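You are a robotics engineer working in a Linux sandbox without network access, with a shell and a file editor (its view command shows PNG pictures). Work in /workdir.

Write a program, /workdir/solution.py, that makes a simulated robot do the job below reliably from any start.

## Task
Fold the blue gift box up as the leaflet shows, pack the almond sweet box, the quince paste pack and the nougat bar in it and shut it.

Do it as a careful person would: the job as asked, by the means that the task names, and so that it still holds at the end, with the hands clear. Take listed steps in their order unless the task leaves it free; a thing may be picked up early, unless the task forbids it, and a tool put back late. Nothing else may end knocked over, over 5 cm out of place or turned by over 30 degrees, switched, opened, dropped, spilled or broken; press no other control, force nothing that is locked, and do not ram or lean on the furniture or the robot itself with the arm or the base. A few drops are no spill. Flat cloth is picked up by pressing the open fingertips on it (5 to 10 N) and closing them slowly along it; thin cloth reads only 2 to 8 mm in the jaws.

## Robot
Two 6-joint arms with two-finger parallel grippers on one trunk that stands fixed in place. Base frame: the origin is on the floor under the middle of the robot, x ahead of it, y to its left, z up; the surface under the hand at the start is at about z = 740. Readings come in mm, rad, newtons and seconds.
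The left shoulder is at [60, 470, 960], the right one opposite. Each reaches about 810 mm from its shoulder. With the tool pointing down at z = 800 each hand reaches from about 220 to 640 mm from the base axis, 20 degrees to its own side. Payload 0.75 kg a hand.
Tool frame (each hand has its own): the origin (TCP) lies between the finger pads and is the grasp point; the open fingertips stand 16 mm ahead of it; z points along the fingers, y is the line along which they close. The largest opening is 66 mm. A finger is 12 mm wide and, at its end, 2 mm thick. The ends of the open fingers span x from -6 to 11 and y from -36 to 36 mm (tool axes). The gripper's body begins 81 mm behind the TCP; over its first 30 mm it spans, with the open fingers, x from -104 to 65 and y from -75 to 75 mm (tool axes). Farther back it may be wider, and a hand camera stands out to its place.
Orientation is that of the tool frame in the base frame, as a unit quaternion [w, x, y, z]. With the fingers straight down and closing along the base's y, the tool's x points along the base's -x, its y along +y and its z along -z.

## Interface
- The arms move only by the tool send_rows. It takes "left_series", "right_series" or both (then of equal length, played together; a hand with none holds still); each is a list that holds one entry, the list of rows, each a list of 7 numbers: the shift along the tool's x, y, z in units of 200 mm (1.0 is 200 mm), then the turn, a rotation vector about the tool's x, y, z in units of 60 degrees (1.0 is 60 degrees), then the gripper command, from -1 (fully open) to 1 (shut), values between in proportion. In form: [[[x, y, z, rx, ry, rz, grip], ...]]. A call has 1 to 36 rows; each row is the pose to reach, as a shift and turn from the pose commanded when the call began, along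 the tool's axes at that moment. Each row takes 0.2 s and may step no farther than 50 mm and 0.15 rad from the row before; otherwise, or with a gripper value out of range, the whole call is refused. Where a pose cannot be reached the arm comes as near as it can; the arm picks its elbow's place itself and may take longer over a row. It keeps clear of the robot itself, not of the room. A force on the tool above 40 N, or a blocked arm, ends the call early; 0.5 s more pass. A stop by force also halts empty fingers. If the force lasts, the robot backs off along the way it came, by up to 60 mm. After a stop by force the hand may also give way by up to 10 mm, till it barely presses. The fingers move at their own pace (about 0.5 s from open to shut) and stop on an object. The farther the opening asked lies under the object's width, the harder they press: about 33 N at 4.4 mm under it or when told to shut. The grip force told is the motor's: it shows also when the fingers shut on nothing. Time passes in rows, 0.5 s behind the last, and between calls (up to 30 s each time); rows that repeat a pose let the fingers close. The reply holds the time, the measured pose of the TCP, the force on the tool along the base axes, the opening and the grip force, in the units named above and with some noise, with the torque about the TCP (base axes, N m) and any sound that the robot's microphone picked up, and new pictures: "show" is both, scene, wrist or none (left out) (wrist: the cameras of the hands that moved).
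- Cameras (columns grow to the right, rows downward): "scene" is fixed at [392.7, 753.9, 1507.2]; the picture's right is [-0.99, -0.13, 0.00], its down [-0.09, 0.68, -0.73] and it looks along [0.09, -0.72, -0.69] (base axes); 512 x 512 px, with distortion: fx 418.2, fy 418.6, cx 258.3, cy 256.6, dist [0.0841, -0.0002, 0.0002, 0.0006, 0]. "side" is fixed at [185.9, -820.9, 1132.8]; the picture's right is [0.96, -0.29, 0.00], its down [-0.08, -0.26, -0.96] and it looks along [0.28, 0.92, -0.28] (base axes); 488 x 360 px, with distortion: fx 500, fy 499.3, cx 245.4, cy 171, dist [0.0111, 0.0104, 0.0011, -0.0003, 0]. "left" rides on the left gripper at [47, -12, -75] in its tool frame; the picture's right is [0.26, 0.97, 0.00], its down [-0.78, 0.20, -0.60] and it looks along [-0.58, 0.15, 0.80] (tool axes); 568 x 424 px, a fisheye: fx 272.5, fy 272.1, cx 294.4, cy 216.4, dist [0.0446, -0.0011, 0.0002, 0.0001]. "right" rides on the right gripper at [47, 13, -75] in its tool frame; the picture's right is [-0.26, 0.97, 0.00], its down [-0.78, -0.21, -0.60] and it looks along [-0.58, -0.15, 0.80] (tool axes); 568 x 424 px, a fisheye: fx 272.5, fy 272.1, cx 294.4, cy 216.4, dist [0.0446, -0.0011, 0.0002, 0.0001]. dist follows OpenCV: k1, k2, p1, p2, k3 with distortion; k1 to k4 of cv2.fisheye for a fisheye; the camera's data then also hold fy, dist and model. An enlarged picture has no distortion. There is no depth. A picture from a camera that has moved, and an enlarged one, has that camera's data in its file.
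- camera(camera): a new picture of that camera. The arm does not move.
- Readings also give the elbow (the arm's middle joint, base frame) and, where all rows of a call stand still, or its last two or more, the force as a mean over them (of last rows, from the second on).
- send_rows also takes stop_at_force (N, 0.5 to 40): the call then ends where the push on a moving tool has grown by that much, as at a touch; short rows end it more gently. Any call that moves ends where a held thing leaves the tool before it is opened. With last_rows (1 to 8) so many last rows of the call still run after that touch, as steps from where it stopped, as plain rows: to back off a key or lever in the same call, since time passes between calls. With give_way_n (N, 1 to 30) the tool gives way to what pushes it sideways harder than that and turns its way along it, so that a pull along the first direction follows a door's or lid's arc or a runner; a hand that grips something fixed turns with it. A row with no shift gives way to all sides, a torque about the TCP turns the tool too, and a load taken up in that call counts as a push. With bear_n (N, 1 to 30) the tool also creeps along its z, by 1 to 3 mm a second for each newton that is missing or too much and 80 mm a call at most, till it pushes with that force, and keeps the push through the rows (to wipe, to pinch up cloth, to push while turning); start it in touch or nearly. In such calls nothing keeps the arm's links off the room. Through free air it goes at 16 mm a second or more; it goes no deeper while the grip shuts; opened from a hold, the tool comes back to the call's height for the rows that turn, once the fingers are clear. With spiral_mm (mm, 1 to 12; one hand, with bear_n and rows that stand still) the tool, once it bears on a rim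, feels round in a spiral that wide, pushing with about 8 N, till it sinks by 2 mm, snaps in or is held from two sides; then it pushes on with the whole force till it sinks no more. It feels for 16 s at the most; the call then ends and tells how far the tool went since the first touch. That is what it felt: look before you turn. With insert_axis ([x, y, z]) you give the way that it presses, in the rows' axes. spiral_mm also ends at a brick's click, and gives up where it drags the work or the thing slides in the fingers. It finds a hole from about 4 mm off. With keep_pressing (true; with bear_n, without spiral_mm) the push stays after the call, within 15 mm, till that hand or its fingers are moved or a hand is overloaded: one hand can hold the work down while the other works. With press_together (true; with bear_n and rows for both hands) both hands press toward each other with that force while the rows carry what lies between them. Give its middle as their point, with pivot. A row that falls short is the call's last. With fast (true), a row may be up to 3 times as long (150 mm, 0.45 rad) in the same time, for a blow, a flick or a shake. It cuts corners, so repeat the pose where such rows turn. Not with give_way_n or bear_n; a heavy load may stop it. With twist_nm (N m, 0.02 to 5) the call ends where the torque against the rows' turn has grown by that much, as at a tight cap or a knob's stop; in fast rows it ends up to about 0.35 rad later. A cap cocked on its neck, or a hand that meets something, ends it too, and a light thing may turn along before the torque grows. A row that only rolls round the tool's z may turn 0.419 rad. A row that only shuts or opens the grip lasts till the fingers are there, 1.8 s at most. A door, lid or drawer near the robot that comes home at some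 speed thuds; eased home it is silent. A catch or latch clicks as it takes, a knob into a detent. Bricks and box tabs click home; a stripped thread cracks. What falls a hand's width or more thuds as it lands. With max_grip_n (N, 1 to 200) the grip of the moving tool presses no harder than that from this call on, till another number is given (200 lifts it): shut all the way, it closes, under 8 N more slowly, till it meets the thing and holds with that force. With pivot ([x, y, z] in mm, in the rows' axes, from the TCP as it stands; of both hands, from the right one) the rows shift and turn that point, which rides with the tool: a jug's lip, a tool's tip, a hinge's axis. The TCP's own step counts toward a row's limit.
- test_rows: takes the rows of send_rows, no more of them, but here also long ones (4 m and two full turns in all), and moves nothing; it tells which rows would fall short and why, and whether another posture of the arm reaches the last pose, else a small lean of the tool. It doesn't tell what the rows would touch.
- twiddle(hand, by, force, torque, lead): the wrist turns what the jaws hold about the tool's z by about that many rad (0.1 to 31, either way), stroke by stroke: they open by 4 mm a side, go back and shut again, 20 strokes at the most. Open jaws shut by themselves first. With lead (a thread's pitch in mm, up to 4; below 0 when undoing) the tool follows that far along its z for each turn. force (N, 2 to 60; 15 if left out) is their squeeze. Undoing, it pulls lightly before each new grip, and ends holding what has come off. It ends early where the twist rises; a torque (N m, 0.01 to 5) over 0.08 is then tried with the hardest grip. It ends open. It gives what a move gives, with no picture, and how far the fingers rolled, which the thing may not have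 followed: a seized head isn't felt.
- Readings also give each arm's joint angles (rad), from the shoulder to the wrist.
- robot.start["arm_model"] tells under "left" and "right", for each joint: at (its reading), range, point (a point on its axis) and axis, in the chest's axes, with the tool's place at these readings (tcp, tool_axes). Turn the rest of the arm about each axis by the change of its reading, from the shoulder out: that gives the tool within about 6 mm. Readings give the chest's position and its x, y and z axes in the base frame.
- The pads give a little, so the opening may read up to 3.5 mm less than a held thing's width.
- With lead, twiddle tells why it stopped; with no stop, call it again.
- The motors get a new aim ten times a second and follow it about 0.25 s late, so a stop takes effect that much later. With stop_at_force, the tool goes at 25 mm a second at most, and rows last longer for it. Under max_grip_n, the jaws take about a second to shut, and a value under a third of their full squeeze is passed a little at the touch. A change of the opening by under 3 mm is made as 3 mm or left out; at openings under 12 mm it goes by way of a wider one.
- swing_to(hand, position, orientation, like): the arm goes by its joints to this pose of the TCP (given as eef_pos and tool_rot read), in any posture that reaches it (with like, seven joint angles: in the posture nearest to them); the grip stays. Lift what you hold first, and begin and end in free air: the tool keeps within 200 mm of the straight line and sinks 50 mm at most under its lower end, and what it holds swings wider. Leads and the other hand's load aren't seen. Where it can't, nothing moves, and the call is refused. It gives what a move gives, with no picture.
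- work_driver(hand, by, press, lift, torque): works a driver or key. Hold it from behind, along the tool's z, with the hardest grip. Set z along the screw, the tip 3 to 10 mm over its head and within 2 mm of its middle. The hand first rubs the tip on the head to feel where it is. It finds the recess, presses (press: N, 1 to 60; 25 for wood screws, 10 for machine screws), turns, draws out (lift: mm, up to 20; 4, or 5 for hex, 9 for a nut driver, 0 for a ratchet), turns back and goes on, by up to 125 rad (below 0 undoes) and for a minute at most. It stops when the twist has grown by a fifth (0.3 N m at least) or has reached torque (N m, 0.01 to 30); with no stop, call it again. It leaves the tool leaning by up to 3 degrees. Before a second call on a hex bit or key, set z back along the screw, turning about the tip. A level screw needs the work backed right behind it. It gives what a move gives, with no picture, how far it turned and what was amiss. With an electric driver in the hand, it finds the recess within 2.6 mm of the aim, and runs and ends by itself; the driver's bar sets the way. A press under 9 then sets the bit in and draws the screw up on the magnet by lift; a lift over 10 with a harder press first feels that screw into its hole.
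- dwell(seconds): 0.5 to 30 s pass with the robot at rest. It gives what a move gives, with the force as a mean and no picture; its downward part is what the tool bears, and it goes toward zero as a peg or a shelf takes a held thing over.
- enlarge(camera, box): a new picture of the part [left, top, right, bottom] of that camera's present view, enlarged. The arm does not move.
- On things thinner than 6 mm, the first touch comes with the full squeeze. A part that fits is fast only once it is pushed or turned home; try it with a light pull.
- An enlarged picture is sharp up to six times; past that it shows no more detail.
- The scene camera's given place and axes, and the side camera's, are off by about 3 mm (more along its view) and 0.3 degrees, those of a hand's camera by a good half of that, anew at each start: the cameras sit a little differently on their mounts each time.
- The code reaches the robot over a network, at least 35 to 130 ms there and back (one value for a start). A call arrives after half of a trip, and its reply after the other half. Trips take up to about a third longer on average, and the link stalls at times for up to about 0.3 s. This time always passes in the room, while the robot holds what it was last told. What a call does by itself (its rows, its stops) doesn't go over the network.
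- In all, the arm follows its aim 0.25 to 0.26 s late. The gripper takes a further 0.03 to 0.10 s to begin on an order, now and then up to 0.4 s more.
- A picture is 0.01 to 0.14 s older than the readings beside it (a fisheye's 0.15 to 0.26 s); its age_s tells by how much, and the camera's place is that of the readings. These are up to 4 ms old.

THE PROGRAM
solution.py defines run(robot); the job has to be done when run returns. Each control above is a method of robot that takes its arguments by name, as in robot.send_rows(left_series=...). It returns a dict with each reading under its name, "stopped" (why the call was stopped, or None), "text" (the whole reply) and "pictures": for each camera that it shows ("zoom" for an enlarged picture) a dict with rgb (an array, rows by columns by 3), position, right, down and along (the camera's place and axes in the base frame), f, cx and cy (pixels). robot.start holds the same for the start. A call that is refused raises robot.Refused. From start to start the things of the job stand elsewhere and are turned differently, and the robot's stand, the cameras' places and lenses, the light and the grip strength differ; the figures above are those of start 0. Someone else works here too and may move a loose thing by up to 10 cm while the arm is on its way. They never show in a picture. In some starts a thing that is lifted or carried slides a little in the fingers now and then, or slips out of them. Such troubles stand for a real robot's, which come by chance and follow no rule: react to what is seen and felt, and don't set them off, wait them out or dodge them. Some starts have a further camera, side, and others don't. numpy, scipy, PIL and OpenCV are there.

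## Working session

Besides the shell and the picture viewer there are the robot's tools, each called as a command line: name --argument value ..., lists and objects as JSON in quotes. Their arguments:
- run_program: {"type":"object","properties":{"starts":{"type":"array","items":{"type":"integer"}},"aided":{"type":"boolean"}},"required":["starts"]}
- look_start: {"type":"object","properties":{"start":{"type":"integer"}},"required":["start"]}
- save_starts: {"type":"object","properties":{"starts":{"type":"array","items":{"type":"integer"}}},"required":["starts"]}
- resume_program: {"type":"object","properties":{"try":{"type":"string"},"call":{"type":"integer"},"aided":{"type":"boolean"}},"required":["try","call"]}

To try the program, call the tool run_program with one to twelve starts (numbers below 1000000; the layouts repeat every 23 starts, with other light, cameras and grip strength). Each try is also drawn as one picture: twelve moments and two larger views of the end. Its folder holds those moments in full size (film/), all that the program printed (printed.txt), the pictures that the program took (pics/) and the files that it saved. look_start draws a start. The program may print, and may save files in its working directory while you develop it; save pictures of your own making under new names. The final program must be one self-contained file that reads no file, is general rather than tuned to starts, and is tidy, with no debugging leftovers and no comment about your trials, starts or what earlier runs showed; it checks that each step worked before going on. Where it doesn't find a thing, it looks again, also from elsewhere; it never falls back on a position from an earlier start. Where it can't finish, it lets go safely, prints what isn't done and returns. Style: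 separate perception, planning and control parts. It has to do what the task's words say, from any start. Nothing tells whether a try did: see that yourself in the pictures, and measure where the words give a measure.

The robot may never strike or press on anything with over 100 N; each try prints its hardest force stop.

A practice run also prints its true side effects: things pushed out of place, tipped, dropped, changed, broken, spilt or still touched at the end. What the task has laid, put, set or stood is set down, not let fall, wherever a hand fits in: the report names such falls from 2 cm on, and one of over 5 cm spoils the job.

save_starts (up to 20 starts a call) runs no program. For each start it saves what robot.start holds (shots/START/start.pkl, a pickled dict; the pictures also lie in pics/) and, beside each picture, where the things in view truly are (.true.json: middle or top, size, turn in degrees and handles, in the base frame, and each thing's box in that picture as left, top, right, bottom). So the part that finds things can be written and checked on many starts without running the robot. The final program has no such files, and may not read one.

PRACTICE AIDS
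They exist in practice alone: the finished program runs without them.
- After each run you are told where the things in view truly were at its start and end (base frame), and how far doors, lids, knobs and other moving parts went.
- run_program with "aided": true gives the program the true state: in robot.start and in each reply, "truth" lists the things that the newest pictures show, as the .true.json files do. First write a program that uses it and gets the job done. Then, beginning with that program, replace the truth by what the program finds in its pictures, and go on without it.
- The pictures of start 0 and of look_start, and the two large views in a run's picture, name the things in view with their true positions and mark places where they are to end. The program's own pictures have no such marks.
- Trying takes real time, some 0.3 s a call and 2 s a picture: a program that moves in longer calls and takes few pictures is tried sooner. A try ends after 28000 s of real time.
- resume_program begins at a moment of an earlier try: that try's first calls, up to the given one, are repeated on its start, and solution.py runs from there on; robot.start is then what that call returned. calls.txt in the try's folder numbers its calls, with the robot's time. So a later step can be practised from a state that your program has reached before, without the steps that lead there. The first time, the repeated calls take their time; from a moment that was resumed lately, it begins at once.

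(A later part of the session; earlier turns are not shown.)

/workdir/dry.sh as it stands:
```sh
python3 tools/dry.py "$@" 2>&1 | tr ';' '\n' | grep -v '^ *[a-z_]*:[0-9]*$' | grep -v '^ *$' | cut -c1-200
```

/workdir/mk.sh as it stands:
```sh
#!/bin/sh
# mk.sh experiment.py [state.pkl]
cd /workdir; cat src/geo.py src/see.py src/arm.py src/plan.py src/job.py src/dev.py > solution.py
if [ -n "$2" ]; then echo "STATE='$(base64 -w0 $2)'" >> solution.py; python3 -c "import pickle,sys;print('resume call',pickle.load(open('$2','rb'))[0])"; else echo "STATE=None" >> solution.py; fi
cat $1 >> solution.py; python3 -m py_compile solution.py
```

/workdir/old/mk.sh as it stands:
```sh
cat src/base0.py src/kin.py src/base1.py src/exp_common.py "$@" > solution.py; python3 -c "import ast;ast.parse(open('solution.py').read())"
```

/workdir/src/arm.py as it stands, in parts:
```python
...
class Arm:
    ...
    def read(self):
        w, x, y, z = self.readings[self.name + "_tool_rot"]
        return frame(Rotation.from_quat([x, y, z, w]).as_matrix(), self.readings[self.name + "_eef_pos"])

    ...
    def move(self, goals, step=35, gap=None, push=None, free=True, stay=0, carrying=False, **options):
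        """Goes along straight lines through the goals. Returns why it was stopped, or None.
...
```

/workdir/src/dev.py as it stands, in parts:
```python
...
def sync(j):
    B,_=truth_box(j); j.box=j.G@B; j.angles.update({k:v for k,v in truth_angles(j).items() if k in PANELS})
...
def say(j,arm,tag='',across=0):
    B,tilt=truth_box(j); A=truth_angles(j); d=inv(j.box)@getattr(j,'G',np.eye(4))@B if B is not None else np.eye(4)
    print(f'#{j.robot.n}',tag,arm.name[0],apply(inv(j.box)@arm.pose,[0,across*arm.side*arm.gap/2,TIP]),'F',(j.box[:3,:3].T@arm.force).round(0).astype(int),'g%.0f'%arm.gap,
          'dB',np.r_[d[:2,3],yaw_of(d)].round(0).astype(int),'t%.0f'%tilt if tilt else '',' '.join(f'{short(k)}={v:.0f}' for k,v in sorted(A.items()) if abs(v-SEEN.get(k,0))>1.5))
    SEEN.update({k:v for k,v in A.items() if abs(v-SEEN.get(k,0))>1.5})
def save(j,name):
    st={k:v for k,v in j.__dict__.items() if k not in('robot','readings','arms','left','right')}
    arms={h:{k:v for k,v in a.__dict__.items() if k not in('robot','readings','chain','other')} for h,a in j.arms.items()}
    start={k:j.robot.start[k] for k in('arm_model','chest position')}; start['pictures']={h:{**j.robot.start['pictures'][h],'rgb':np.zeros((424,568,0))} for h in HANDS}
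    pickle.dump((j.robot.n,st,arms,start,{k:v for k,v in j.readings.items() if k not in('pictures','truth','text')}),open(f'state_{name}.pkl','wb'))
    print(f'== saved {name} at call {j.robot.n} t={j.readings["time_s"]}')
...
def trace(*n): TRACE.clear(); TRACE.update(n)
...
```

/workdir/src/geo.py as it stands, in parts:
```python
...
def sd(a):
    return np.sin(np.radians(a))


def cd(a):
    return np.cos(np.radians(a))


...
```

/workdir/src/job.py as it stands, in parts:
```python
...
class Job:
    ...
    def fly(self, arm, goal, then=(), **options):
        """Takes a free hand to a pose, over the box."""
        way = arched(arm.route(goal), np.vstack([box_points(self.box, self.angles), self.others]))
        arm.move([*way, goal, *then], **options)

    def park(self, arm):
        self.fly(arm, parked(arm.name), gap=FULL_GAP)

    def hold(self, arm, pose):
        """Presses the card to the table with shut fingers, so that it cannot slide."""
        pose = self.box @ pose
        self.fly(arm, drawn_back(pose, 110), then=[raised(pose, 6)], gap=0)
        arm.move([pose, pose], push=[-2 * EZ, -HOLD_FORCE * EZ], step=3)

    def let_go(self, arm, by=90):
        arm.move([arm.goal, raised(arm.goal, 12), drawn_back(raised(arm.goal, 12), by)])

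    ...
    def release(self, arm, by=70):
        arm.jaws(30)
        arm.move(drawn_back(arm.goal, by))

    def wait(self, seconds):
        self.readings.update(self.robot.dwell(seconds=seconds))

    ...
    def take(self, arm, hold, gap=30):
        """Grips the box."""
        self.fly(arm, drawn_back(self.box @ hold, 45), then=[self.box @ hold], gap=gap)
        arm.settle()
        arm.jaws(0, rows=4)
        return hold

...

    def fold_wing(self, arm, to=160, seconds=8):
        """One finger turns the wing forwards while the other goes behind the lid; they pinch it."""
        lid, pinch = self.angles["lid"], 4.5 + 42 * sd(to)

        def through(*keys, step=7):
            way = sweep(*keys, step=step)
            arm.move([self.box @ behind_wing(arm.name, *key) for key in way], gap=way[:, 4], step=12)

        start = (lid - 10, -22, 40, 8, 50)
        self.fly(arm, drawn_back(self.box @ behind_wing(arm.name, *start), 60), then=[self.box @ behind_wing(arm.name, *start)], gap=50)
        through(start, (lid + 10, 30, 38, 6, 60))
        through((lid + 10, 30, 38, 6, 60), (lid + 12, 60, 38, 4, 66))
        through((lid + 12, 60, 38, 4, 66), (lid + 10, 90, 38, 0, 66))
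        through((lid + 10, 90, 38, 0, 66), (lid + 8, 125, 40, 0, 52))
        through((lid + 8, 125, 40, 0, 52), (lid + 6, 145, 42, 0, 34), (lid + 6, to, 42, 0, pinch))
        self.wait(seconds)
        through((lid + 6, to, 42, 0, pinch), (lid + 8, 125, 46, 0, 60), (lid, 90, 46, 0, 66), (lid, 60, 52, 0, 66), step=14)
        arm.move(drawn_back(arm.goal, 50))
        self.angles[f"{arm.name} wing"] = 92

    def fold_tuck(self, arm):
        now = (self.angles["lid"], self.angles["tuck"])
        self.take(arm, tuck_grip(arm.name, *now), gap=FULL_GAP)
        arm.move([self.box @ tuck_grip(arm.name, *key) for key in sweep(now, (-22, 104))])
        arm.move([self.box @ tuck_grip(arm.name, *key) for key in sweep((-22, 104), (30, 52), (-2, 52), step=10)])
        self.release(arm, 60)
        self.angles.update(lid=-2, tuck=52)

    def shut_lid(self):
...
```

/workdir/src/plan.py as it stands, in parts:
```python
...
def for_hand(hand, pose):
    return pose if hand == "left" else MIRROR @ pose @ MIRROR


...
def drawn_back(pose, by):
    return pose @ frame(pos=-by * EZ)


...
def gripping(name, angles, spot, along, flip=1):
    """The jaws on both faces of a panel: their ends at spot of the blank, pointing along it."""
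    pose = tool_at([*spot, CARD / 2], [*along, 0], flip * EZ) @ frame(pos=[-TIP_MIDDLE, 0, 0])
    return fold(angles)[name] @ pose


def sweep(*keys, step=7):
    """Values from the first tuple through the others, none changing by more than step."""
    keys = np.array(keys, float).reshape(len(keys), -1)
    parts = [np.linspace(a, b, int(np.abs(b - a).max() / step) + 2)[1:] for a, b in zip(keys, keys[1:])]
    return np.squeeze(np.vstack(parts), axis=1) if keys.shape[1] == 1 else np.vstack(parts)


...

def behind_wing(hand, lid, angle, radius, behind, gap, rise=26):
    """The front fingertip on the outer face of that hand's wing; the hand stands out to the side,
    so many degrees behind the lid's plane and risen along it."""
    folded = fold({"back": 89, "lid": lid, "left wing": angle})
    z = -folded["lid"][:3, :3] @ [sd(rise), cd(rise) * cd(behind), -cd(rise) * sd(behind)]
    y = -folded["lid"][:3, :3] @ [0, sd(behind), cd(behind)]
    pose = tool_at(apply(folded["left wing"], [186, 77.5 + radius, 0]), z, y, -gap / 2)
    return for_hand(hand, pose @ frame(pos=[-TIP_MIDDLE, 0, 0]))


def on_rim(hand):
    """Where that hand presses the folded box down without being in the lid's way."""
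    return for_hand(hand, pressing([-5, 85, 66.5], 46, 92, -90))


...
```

resume_program --try "053_start0" --call 271 --aided true

```text
start 0: the program ran to its end; ended at 872 s after 58 calls; force stops 0; side effects: none; picture: runs/055_start0/film.png
truly, at the start (base frame, mm): blue gift box middle [377.0, 130.0, 741.0], turned -90.0 degrees; almond sweet box middle [588.0, -241.0, 761.0], turned -126.0 degrees; blue gift box inside top [381.0, 130.0, 743.0], turned -90.0 degrees; quince paste pack middle [520.0, -186.0, 761.0], turned -135.0 degrees; nougat bar middle [457.0, -137.0, 762.0], turned -125.0 degrees; blue gift box front wall middle [289.0, 129.0, 741.0], turned to 0.0 degrees (shut 90.0, open 0.0); blue gift box left front ear middle [289.0, 239.0, 741.0], turned to -0.0 degrees (shut 90.0, open 0.0); blue gift box left outer wall middle [376.0, 250.0, 741.0], turned to -0.0 degrees (shut 90.0, open 0.0); blue gift box right front ear middle [291.0, 19.0, 741.0], turned to -0.0 degrees (shut 90.0, open 0.0); blue gift box back wall middle [465.0, 131.0, 741.0], turned to -0.0 degrees (shut 90.0, open 0.0); blue gift box right outer wall middle [378.0, 10.0, 741.0], turned to -0.0 degrees (shut 90.0, open 0.0); blue gift box left wall top middle [375.0, 285.0, 741.0], turned to 0.0 degrees (shut 90.0, open 0.0); blue gift box left back ear middle [462.0, 241.0, 741.0], turned to 0.0 degrees (shut 90.0, open 0.0); blue gift box right wall top middle [378.0, -25.0, 741.0], turned to 0.0 degrees (shut 90.0, open 0.0); blue gift box right back ear middle [464.0, 21.0, 741.0], turned to 0.0 degrees (shut 90.0, open 0.0); blue gift box left inner wall middle [375.0, 319.0, 741.0], turned to 0.0 degrees (shut 90.0, open 0.0)
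truly, at the end (base frame, mm): blue gift box middle [354.0, 105.0, 742.0], turned -94.0 degrees; almond sweet box middle [588.0, -241.0, 761.0], turned -126.0 degrees; blue gift box inside top [358.0, 105.0, 743.0], turned -94.0 degrees; quince paste pack middle [520.0, -186.0, 761.0], turned -135.0 degrees; nougat bar middle [457.0, -137.0, 762.0], turned -125.0 degrees; blue gift box left wall top middle [361.0, 190.0, 804.0], turned to 93.9 degrees (shut 90.0, open 0.0); blue gift box left lid wing middle [357.0, 183.0, 798.0], turned to 88.7 degrees (shut 90.0, open 0.0); blue gift box left front ear middle [329.0, 193.0, 772.0], turned to 89.5 degrees (shut 90.0, open 0.0); blue gift box left outer wall middle [361.0, 194.0, 773.0], turned to 89.6 degrees (shut 90.0, open 0.0); blue gift box left inner wall middle [360.0, 187.0, 773.0], turned to 85.4 degrees (shut 90.0, open 0.0); blue gift box left back ear middle [392.0, 188.0, 772.0], turned to 89.5 degrees (shut 90.0, open 0.0); blue gift box tuck flap middle [303.0, 109.0, 808.0], turned to 100.9 degrees (shut 90.0, open 0.0); blue gift box lid middle [358.0, 105.0, 820.0], turned to 73.9 degrees (shut 90.0, open 0.0); blue gift box front wall middle [298.0, 110.0, 773.0], turned to 89.8 degrees (shut 90.0, open 0.0); blue gift box back wall middle [411.0, 101.0, 773.0], turned to 89.5 degrees (shut 90.0, open 0.0); sweets board middle [524.0, -190.0, 746.0], turned -129.0 degrees
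truly, parts that move: blue gift box front wall turns from 90 (shut) to 0 (open) degrees: 0 at the start, 0 to 90.2 on the way, 89.8 at the end; blue gift box left front ear turns from 90 (shut) to 0 (open) degrees: -0 at the start, -0 to 89.5 on the way, 89.5 at the end; blue gift box left outer wall turns from 90 (shut) to 0 (open) degrees: -0 at the start, -0 to 89.9 on the way, 89.6 at the end; blue gift box right front ear turns from 90 (shut) to 0 (open) degrees: -0 at the start, -0 to -0 on the way, -0 at the end; blue gift box back wall turns from 90 (shut) to 0 (open) degrees: -0 at the start, -0 to 91.2 on the way, 89.5 at the end; blue gift box right outer wall turns from 90 (shut) to 0 (open) degrees: -0 at the start, -0 to 90 on the way, 89.4 at the end; blue gift box left wall top turns from 90 (shut) to 0 (open) degrees: 0 at the start, 0 to 95.1 on the way, 93.9 at the end; blue gift box left back ear turns from 90 (shut) to 0 (open) degrees: 0 at the start, 0 to 89.5 on the way, 89.5 at the end
== saved moved at call 277 t=711.0
#279 rim l [-8.8 81.4 67. ] F [-1 -2 25] g0 dB [0 0 0] t1 back=89 front=90 LBE=90 LFE=90 LI=85 LO=90 LR=95 RI=86 RO=90 RR=93
#282 through:2 r [ 101.1 -115.1  125.4] F [ 8  3 -4] g59 dB [ 0  4 -1] t1 back=91 lid=-17 RW=8
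#283 through:2 r [  85.9 -101.2  130.2] F [ 9  2 -4] g64 dB [ 0  4 -1] t1 LW=-3 lid=-4 RW=15
#284 through:2 r [ 82.7 -82.6 133.6] F [ 1 -5 -2] g64 dB [ 0  4 -1] t2 LW=-12 lid=2
#285 through:2 r [ 70.7 -51.  131.1] F [-4 -8  3] g51 dB [-2  4 -2] t1 LW=-9 lid=12 RW=9 tuck=11
#286 through:2 r [ 70.2 -31.5 128.7] F [-5 -6  2] g18 dB [-2  4 -2] t1 LW=-0 lid=6 RW=3
#288 through:2 r [  76.1 -100.4  129.8] F [ 7  5 -3] g64 dB [-3  4 -2]  
#289 wing r [  91.8 -148.2  149.7] F [ 7  4 -4] g64 dB [-3  4 -2]  lid=4
#293 rim r [ -4.8 -81.4  66.1] F [-1 -1 23] g0 dB [-1 -2  1]  RR=95
#303 wing l [ 41.6 145.7 153.4] F [ 1  0 -4] g64 dB [-1 -2  1]  LW=76 lid=-4 RW=1
== saved wings at call 303 t=788.6
#309 fold_tuck:3 l [ 70.7  29.7 179.6] F [-16  13  22] g3 dB [12 -4 -5]  back=85 lid=-1 RW=-1 tuck=81
#310 fold_tuck:4 l [ 49.8  32.8 188.2] F [-5 -2  5] g2 dB [12 -3 -3]  back=91 LW=84 lid=2 RW=14 tuck=45
#312 tuck l [ 26.   94.8 202.7] F [ 3 -2 -4] g30 dB [12 -3 -3]  tuck=42
== saved tuck at call 312 t=811.1
#315 shut_lid:9 l [ 44.5   0.3 194.4] F [10 -5  0] g44 dB [0 0 0]  tuck=54
#316 shut_lid:9 l [  6.2  -0.8 169.4] F [ 5 -2  2] g44 dB [-1  0  1]  lid=20 RW=-9 tuck=66
#317 shut_lid:9 l [-11.3  -2.5 145.7] F [ 6 -2  7] g44 dB [-1  0  1]  lid=29 tuck=87
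#318 shut_lid:9 l [-22.5  -3.8 116.6] F [ 3 -1  4] g43 dB [-1  0  1]  LW=88 lid=46 RI=85 RW=-39 tuck=102
#319 shut_lid:9 l [-26.2  -4.7 104.2] F [ 2 -3  2] g42 dB [-1  0  1]  lid=53 RW=-50 tuck=107
#320 shut_lid:9 l [-31.5  -4.8  91.4] F [-2  0  8] g42 dB [-1  0  1]  lid=63 RW=-58 tuck=105
#321 shut_lid:9 l [-33.2  -5.2  85. ] F [-2 -2  7] g42 dB [-1  0  1]  lid=68 RW=-61
#322 shut_lid:12 l [-41.6  -3.3  78.8] F [0 2 4] g60 dB [-1  0  1]  lid=72 RW=-63 tuck=102
#323 shut_lid:12 l [-43.2  -4.   79.1] F [-13  13  30] g60 dB [-1  0  1]  lid=74
#325 shut_lid:14 l [-59.4   2.3  89.1] F [ 0 -1 -3] g60 dB [-1  0  1]  back=89 tuck=100
#327 end l [-58.7   0.2  92.7] F [ 1 -1 -3] g60 dB [-4 -1  4]  RW=-38
```

```bash
cd /workdir
python3 - <<'E'
s=open('/workdir/src/plan.py').read()
s=s.replace('''def behind_wing(''','''def wing_grip(hand, lid, angle, rise=38):
    folded = {"back": 89, "lid": lid, "left wing": angle}
    return for_hand(hand, gripping("left wing", folded, (178, 100), (-sd(rise), -cd(rise)), -1))


def behind_wing(''')
open('/workdir/src/plan.py','w').write(s)
s=open('/workdir/src/job.py').read()
a=s.index('    def fold_wing'); b=s.index('    def fold_tuck')
s=s[:a]+'''    def start_wing(self, arm):
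        """Bends a wing part of the way in the jaws: a mere push would only swing the lid."""
        lid = self.angles["lid"]
        self.take(arm, wing_grip(arm.name, lid, 0), gap=60)
        for keys in ((lid, 0), (lid + 5, 68)), ((lid + 5, 68), (lid + 3, 30)):
            arm.move([self.box @ wing_grip(arm.name, *key) for key in sweep(*keys)])
        self.release(arm, 55)
        self.angles.update({"lid": lid + 2, f"{arm.name} wing": 28})

    def fold_wing(self, arm, to=160, seconds=8):
        """One finger turns the wing forwards while the other goes behind the lid; they pinch it."""
        lid, wing, pinch = self.angles["lid"], self.angles[f"{arm.name} wing"], 4.5 + 42 * sd(to)

        def through(*keys, step=7):
            way = sweep(*keys, step=step)
            arm.move([self.box @ behind_wing(arm.name, *key) for key in way], gap=way[:, 4], step=12)

        start = (lid - 6, wing - 32, 38, 0, 50)
        self.fly(arm, drawn_back(self.box @ behind_wing(arm.name, *start), 40), then=[self.box @ behind_wing(arm.name, *start)], gap=50)
        through(start, (lid + 12, 60, 38, 0, 66))
        through((lid + 12, 60, 38, 0, 66), (lid + 10, 90, 38, 0, 66))
        through((lid + 10, 90, 38, 0, 66), (lid + 6, 125, 40, 0, 52))
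        through((lid + 6, 125, 40, 0, 52), (lid + 4, 145, 42, 0, 34), (lid + 4, to, 42, 0, pinch))
        self.wait(seconds)
        say(self, arm, 'held')
        through((lid + 4, to, 42, 0, pinch), (lid + 6, 125, 46, 0, 60), (lid + 6, 90, 46, 0, 66), (lid + 6, 60, 52, 0, 66), step=14)
        arm.move(drawn_back(arm.goal, 50))
        self.angles[f"{arm.name} wing"] = 92

'''+s[b:]
open('/workdir/src/job.py','w').write(s)
E
cat > x/e31.py <<'E'
def experiment(j):
    L,R=j.left,j.right
    j.hold(L,on_rim('left')); trace('through','start_wing')
    j.start_wing(R); print(np.degrees(R.q)); j.fold_wing(R,166,10); say(j,R,'wing'); trace()
    j.let_go(L); sync(j); j.hold(R,on_rim('right'))
    trace('fold_tuck'); j.fold_tuck(L); say(j,L,'tuck'); sync(j); save(j,'tuck'); trace('start_wing')
    j.start_wing(L); j.fold_wing(L,171,4); say(j,L,'wing'); sync(j); save(j,'wings')
    trace('shut_lid'); j.shut_lid(); trace(); j.let_go(R); j.wait(10); say(j,L,'end'); j.park(R); j.park(L)
E
sh mk.sh x/e31.py runs/055_start0/state_moved.pkl; BOARD=-20 sh dry.sh | grep -v rail/tuck
```

```text
resume call 277
 [ 42.9  23.9  95.1  46.5  34.  -42.5]
    DRY ['through:2', 'fold_wing:13'] right rail/RW 2 | right cam/RW 9
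 held
 wing
 tuck
 == saved tuck at call 308 t=74.2000000000004
   DRY ['start_wing:5', 'experiment:6'] left UNREACH q[  40   10  140  170   20 -170] 0 | left UNREACH q[  40   10  140  190   20 -180] 0 | left UNREACH q[  40   10  140  200   20 -190] 0 | left UNREA
    DRY ['start_wing:5', 'experiment:6'] left UNREACH q[  50   10  140  220   20 -210] 0 | left UNREACH q[  50   10  140  210   20 -200] 0 | left UNREACH q[  40   10  140  200   20 -190] 0 | left UNRE
    DRY ['through:2', 'fold_wing:13'] left rail/LW 4 | left cam/LW 8
held
 wing
 == saved wings at call 325 t=110.0000000000008
    DRY ['shut_lid:12', 'experiment:7'] left hous/other rail 19
 end
time 141.60000000000028
```

```bash
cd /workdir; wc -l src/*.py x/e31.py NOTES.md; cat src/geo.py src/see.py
```

```text
  237 src/arm.py
   78 src/dev.py
  178 src/geo.py
  326 src/job.py
  216 src/plan.py
  189 src/see.py
    8 x/e31.py
   41 NOTES.md
 1273 total
import re

import cv2
import numpy as np
from scipy.optimize import least_squares
from scipy.spatial.transform import Rotation

# ---------------------------------------------------------------- geometry
TABLE_Z = 740.0
HANDS = ("left", "right")
SIDE = {"left": 1, "right": -1}
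EX, EY, EZ = np.eye(3)


def sd(a):
    return np.sin(np.radians(a))


def cd(a):
    return np.cos(np.radians(a))


def unit(v):
    v = np.asarray(v, float)
    return v / np.linalg.norm(v)


def frame(rot=None, pos=None):
    m = np.eye(4)
    if rot is not None:
        m[:3, :3] = rot
    if pos is not None:
        m[:3, 3] = pos
    return m


def inv(m):
    return frame(m[:3, :3].T, -m[:3, :3].T @ m[:3, 3])


def rot_of(vec):
    return cv2.Rodrigues(np.array(vec, float))[0]


def vec_of(rot):
    return Rotation.from_matrix(rot).as_rotvec()


def turn(axis, degrees, point=(0, 0, 0)):
    """The turn about the line along axis through point."""
    r, p = rot_of(np.radians(degrees) * unit(axis)), np.asarray(point, float)
    return frame(r, p - r @ p)


def apply(m, pts):
    return np.asarray(pts, float) @ m[:3, :3].T + m[:3, 3]


def aim(z, y):
    """Tool axes with the fingers along z, closing as nearly along y as they can."""
    z, y = unit(z), np.asarray(y, float)
    y = unit(y - z * (y @ z))
    return np.column_stack([np.cross(y, z), y, z])


def blend(a, b, s):
    step = rot_of(s * vec_of(a[:3, :3].T @ b[:3, :3]))
    return frame(a[:3, :3] @ step, (1 - s) * a[:3, 3] + s * b[:3, 3])


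def on_table(x, y, yaw):
    return frame(rot_of(np.radians(yaw) * EZ), (x, y, TABLE_Z))


def yaw_of(m):
    return np.degrees(np.arctan2(m[1, 0], m[0, 0]))


def wrap(a):
    return (a + 180) % 360 - 180


# ---------------------------------------------------------------- the box
# Box frame: origin on the table under the middle of the floor panel, x towards
# the lid, y to the left. Outlines are those of the flat blank; each starts and
# ends on the panel's crease.
CARD = 3.0


def blank_panels():
    """name -> (parent, point on the crease, its direction, outline)."""
    def both(half):
        return half + [(x, -y) for x, y in half[::-1]]

    def corner(cx, cy, r, start, stop, n):
        return [(cx + r * cd(a), cy + r * sd(a)) for a in np.linspace(start, stop, n)]

    ear = [(60, 85), (60, 134), (63.6, 138), (101.3, 138), (115.5, 113.3), (117, 85)]
    wing = [(123, 77.5), (125, 87), (130, 97), (138, 106), (150, 118), (168.7, 131.3),
            (203.7, 131.3), (222.7, 77.5)]
    panels = {
        "floor": (None, (0, 0), EX, both([(-56.5, 88), (56.5, 88)])),
        "front": ("floor", (-56.5, 0), EY, both([(-56.5, 85.5), (-119.3, 85.5)]
                                                + corner(-119.3, 0, 10, 90, 18, 3))),
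        "back": ("floor", (56.5, 0), -EY, both([(56.5, 85.5), (120, 85.5)])),
        "lid": ("back", (120, 0), -EY, both([(120, 77.5), (230, 77.5)])),
        "tuck": ("lid", (230, 0), -EY, both([(230, 73)] + corner(262.4, 49, 24, 90, 0, 5))),
    }
    for hand, s in SIDE.items():
        def add(name, parent, y, outline):
            panels[f"{hand} {name}"] = (parent, (0, s * y), s * EX, [(u, s * v) for u, v in outline])
        add("front ear", "front", 85, [(-u, v) for u, v in ear])
        add("back ear", "back", 85, ear)
        add("outer", "floor", 88, [(-57.7, 88), (-57.7, 151.5), (57.7, 151.5), (57.7, 88)])
        add("rim", f"{hand} outer", 151.5, [(-53.6, 151.5), (-53.6, 158), (53.6, 158), (53.6, 151.5)])
        add("inner", f"{hand} rim", 158, [(-53.6, 158), (-50.7, 220), (50.7, 220), (53.6, 158)])
        add("wing", "lid", 77.5, wing)
    return {name: (parent, np.array([*point, CARD / 2]), axis, np.array(outline, float))
            for name, (parent, point, axis, outline) in panels.items()}


PANELS = blank_panels()


def fold(angles):
    """name -> the motion that takes that panel from the flat blank to its folded place."""
    out = {}
    for name, (parent, point, axis, _) in PANELS.items():
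        a = angles.get(name, 0.0)
        out[name] = np.eye(4) if parent is None else out[parent] @ turn(axis, a, point) if a else out[parent]
    return out


# ---------------------------------------------------------------- cameras
class Picture:
    """A picture with its lens and the camera's given place."""

    def __init__(self, data):
        self.rgb = np.asarray(data["rgb"])
        self.focal = np.array([data["f"], data.get("fy", data["f"])])
        self.centre = np.array([data["cx"], data["cy"]])
        self.dist = data.get("dist")
        self.fisheye = data.get("model") == "fisheye"
        u, _, v = np.linalg.svd(np.column_stack([data["right"], data["down"], data["along"]]))
        self.pose = frame(u @ v, data["position"])
        self.size = np.array(self.rgb.shape[1::-1])

    def pixels(self, pts):
        """Pixels of points given in the camera's own frame."""
        x, y, z = np.moveaxis(pts, -1, 0)
        k = self.dist
        if self.fisheye:
            r = np.hypot(x, y)
            t = np.arctan2(r, z)
            s = t * (1 + t ** 2 * (k[0] + t ** 2 * (k[1] + t ** 2 * (k[2] + t ** 2 * k[3])))) / np.maximum(r, 1e-9)
            u, v = x * s, y * s
        else:
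            z = np.maximum(z, 1e-3)
            u, v = np.clip(x / z, -3, 3), np.clip(y / z, -3, 3)
            if k is not None:
                r2 = u * u + v * v
                g = 1 + r2 * (k[0] + r2 * (k[1] + r2 * k[4]))
                u, v = (u * g + 2 * k[2] * u * v + k[3] * (r2 + 2 * u * u),
                        v * g + k[2] * (r2 + 2 * v * v) + 2 * k[3] * u * v)
        return np.stack([u, v], -1) * self.focal + self.centre

    def project(self, pts):
        return self.pixels(apply(inv(self.pose), pts))

    def holds(self, px, margin=3):
        ok = ((px > margin) & (px < self.size - 1 - margin)).all(-1)
        if self.fisheye:
            ok &= np.linalg.norm(px - self.centre, axis=-1) < 1.1 * self.focal[0] - margin
        return ok

    def sample(self, image, px):
        px = px.astype(np.float32)
        return cv2.remap(image, px[..., 0], px[..., 1], cv2.INTER_LINEAR, borderMode=cv2.BORDER_REPLICATE)


# ---------------------------------------------------------------- perception: the flat blank
def blueness(rgb):
    return rgb[..., 2].astype(np.float32) - rgb[..., 0]


def finger_corners(gap, side):
    """Corners of one finger in the tool frame."""
    return np.array([(sx * x + (2.6 if z > 0 else 0), side * (gap / 2 + y), z) for sx in (1, -1)
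                     for x, thick, z in ((6, 2, 16), (23, 24, -35), (27, 25, -48), (27, 25, -72))
                     for y in (0, thick)], float)


def fill_hull(mask, picture, corners, value=1):
    """Paints the outline of a convex body."""
    steps = np.linspace(0, 1, 6)[:, None, None, None]
    pts = (corners[:, None] * steps + corners[None] * (1 - steps)).reshape(-1, 3)
    px = np.clip(picture.project(pts), -2000, 2000)
    cv2.fillConvexPoly(mask, cv2.convexHull(px.round().astype(np.int32)), value)


def finger_mask(picture):
    """1 where the camera's own fingers may be."""
    mask = np.zeros(picture.rgb.shape[:2], np.uint8)
    for side in (1, -1):
        fill_hull(mask, picture, apply(picture.tool, finger_corners(picture.gap, side)))
    return cv2.dilate(mask, np.ones((21, 21), np.uint8)).astype(np.float32)


def draw_blank(pose, scale, size):
    """The blank from above, in a square picture that has x along its columns."""
    image = np.zeros((size, size), np.uint8)
    for _, _, _, outline in PANELS.values():
        pts = (outline @ pose[:2, :2].T + pose[:2, 3]) / scale + size // 2
        cv2.fillPoly(image, [(16 * pts).round().astype(np.int32)], 1, shift=4)
    return image


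def edge_points(outline, step):
    """Points along a polygon, with its outward normals there."""
    after = np.roll(outline, -1, axis=0)
    sign = np.sign(np.sum(outline[:, 0] * after[:, 1] - outline[:, 1] * after[:, 0]))
    for a, b in zip(outline, after):
        length = np.linalg.norm(b - a)
        n = max(1, int(length / step))
        for s in (np.arange(n) + 0.5) / n if length > 5 else ():
            yield a + s * (b - a), sign * np.array([b[1] - a[1], a[0] - b[0]]) / length


def blank_edges():
    """Points on the cut edges of the flat blank's upper face, and the normals there."""
    image = draw_blank(np.eye(4), 0.5, 1200)
    points, normals = [], []
    for _, _, _, outline in PANELS.values():
        for p, n in edge_points(outline, 4):
            x, y = (2 * (p + np.outer((1, 2, 3.5), n)) + 600).round().astype(int).T
            on_tab = abs(p[1]) > 219 and 16 < abs(p[0]) < 43
            if not on_tab and not image[y, x].any():
                points.append([*p, CARD])
                normals.append([*n, 0])
    for su in (1, -1):
        for sv in (1, -1):
            for u in np.linspace(20, 39.4, 6):
                points += [[su * u, sv * 79.7, CARD], [su * u, sv * 84.3, CARD]]
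                normals += [[0, sv, 0], [0, -sv, 0]]
    return np.array(points), np.array(normals, float)


BLANK_POINTS, BLANK_NORMALS = blank_edges()


def spot_blank(picture):
    """Roughly where the flat blank lies, and how much of it shows there (0 to 1)."""
    scale, half, corner = 5.0, 62, np.array([-150.0, -550.0])
    x, y = np.meshgrid(corner[0] + scale * np.arange(230), corner[1] + scale * np.arange(290))
    px = picture.project(np.stack([x, y, np.full_like(x, TABLE_Z)], -1))
    seen = picture.holds(px) & (picture.sample(finger_mask(picture), px) < 0.5)
    blue = picture.sample(blueness(picture.rgb), px)
    evidence = (np.clip((blue - 10) / 25, -1, 1) * seen).astype(np.float32)
    best = (-1, None)
    for yaw in range(-180, 180, 3):
        shape = draw_blank(on_table(0, 0, yaw), scale, 2 * half + 1)
        template = 2.0 * shape - cv2.dilate(shape, np.ones((9, 9), np.uint8))
        _, score, _, at = cv2.minMaxLoc(cv2.matchTemplate(evidence, template.astype(np.float32), cv2.TM_CCORR))
        if score / np.abs(template).sum() > best[0]:
            best = (score / np.abs(template).sum(), on_table(*(corner + scale * (np.array(at) + half)), yaw))
    return best[1], best[0]


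def twist(x):
    """A small motion: three shifts (mm) and three turns (hundredths of a radian)."""
    return frame(rot_of(x[3:] / 100), x[:3])


def blue_borders(picture, blue, hidden, px, normals, reach):
    """How far along each normal the nearest end of blue lies, and whether there is one."""
    t = np.arange(-reach - 3, reach + 3.01, 0.5)
    lines = px[:, None] + t[:, None] * normals[:, None]
    value = np.clip(picture.sample(blue, lines), 0, None)
    hid = picture.sample(hidden, lines) > 0.01
    over = value[:, 6:] - value[:, :-6] / 2
    ends = (value[:, :-12] > 25) & (over[:, :-6] >= 0) & (over[:, 1:-5] < 0) & ~hid[:, 12:] & ~hid[:, :-12]
    i, k = np.arange(len(px)), np.argmin(np.where(ends, np.abs(t[6:-6]), np.inf), axis=1)
    part = over[i, k] / np.maximum(over[i, k] - over[i, k + 1], 1e-6)
    return t[6:-6][k] + 0.5 * np.clip(part, 0, 1), ends[i, k] & picture.holds(px, 6)


def fit_blank(picture, guess):
    """The blank's pose as the camera sees it, that pose's weight, and the share of edges that fit."""
    blue, hidden, seen = blueness(picture.rgb), finger_mask(picture), inv(picture.pose) @ guess
    for reach in (30, 24, 18, 12, 8, 5, 3, 3, 2):
        px = picture.pixels(apply(seen, BLANK_POINTS))
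        along = picture.pixels(apply(seen, BLANK_POINTS + 0.5 * np.cross(EZ, BLANK_NORMALS))) - px
        normals = along[:, ::-1] * [-1, 1] / np.linalg.norm(along, axis=1)[:, None]
        away, found = blue_borders(picture, blue, hidden, px, normals, reach)
        if found.sum() < 40:
            return seen, np.zeros((6, 6)), 0.0
        points, target, n = BLANK_POINTS[found], (px + away[:, None] * normals)[found], normals[found]

        def misfit(x):
            return ((picture.pixels(apply(twist(x) @ seen, points)) - target) * n).sum(1)

        for _ in range(4):
            r = misfit(np.zeros(6))
            jac = np.stack([(misfit(0.01 * e) - r) / 0.01 for e in np.eye(6)], 1)
            w = (1 + (r / max(0.5, reach / 4)) ** 2) ** -2
            weight = jac.T @ (jac * w[:, None])
            seen = twist(-np.linalg.solve(weight + 0.05 * reach * np.eye(6), jac.T @ (w * r))) @ seen
    showing = picture.holds(px, 6) & (picture.sample(hidden, px[None])[0] < 0.01)
    return seen, weight, (np.abs(r) < 1).sum() / max(showing.sum(), 120)


def finger_tips(hand):
    """The corners of the open fingers that stand out in that hand's picture (tool frame)."""
    return np.array([[8.1, 33 * SIDE[hand], 15.3], [8.9, -33 * SIDE[hand], 13.7]])


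def find_tips(pictures):
    """The pixels of finger_tips in pictures taken by one open hand."""
    image = np.median([p.rgb.max(-1) for p in pictures], axis=0).astype(np.uint8)
    first, r, out = pictures[0], 24, []
    for tip in finger_tips(first.hand):
        x, y = first.project(apply(first.tool, tip)).round().astype(int)
        patch = cv2.resize(image[y - r:y + r + 1, x - r:x + r + 1], None, fx=4, fy=4, interpolation=cv2.INTER_CUBIC)
        dark = cv2.threshold(patch, 0, 1, cv2.THRESH_BINARY_INV + cv2.THRESH_OTSU)[1]
        _, labels, stats, _ = cv2.connectedComponentsWithStats(
            cv2.morphologyEx(dark, cv2.MORPH_OPEN, np.ones((5, 5), np.uint8)))
        rows, cols = np.nonzero(labels == 1 + np.argmax(stats[1:, 4]))
        ahead = -0.6 * np.sign(tip[1]) * cols - rows
        end = ahead > ahead.max() - 3
        out.append(np.array([cols[end].mean(), rows[end].mean()]) / 4 - 0.375 + [x - r, y - r])
    return np.array(out)


def calibrate(arms, views):
    """Fits the arms' joint offsets and camera mounts to views of the blank.

    A view is (picture, the blank as seen, weight, the number of the blank's place).
    Returns the blank's last place and the worst disagreement among the views (mm).
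    """
    spread = np.r_[np.radians([1, 0.5, 0.5, 2.5, 2.5, 3]), 1.2, 1.2, 1.2, 0.3, 0.3, 0.3]
    places = {view[3]: view[0].pose @ view[1] for view in views}
    order = sorted(places)
    roots = [np.linalg.cholesky(np.linalg.inv(4 * np.linalg.inv(view[2]) + 0.02 * np.eye(6))).T for view in views]
    taken = {hand: [view[0] for view in views if view[0].hand == hand] for hand in HANDS}
    tips = {hand: find_tips(pictures) for hand, pictures in taken.items() if pictures}

    def errors(x):
        own = dict(zip(HANDS, x[:24].reshape(2, 12) * spread))
        for picture, seen, _, place in views:
            p = own[picture.hand]
            camera = arms[picture.hand].camera_pose(picture.q, picture.given, p[:6], twist(p[6:]))
            e = inv(camera) @ on_table(*x[24:].reshape(-1, 3)[order.index(place)]) @ inv(seen)
            yield np.r_[e[:3, 3], 100 * vec_of(e[:3, :3])]

    def misfit(x):
        out = [x[:24]] + [root @ e for root, e in zip(roots, errors(x))]
        for hand, p in zip(HANDS, x[:24].reshape(2, 12) * spread):
            if hand in tips:
                px = taken[hand][0].pixels(apply(inv(arms[hand].camera @ twist(p[6:])), finger_tips(hand)))
                out.append((px - tips[hand]).ravel() / 0.6)
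        return np.concatenate(out)

    start = np.concatenate([np.zeros(24)] + [[*places[k][:2, 3], yaw_of(places[k])] for k in order])
    x = least_squares(misfit, start, loss="cauchy", f_scale=3.0, max_nfev=20).x
    for hand, p in zip(HANDS, x[:24].reshape(2, 12) * spread):
        arms[hand].recalibrate(p[:6], twist(p[6:]))
    return on_table(*x[-3:]), [np.linalg.norm(root @ e) for root, e in zip(roots, errors(x))]
```

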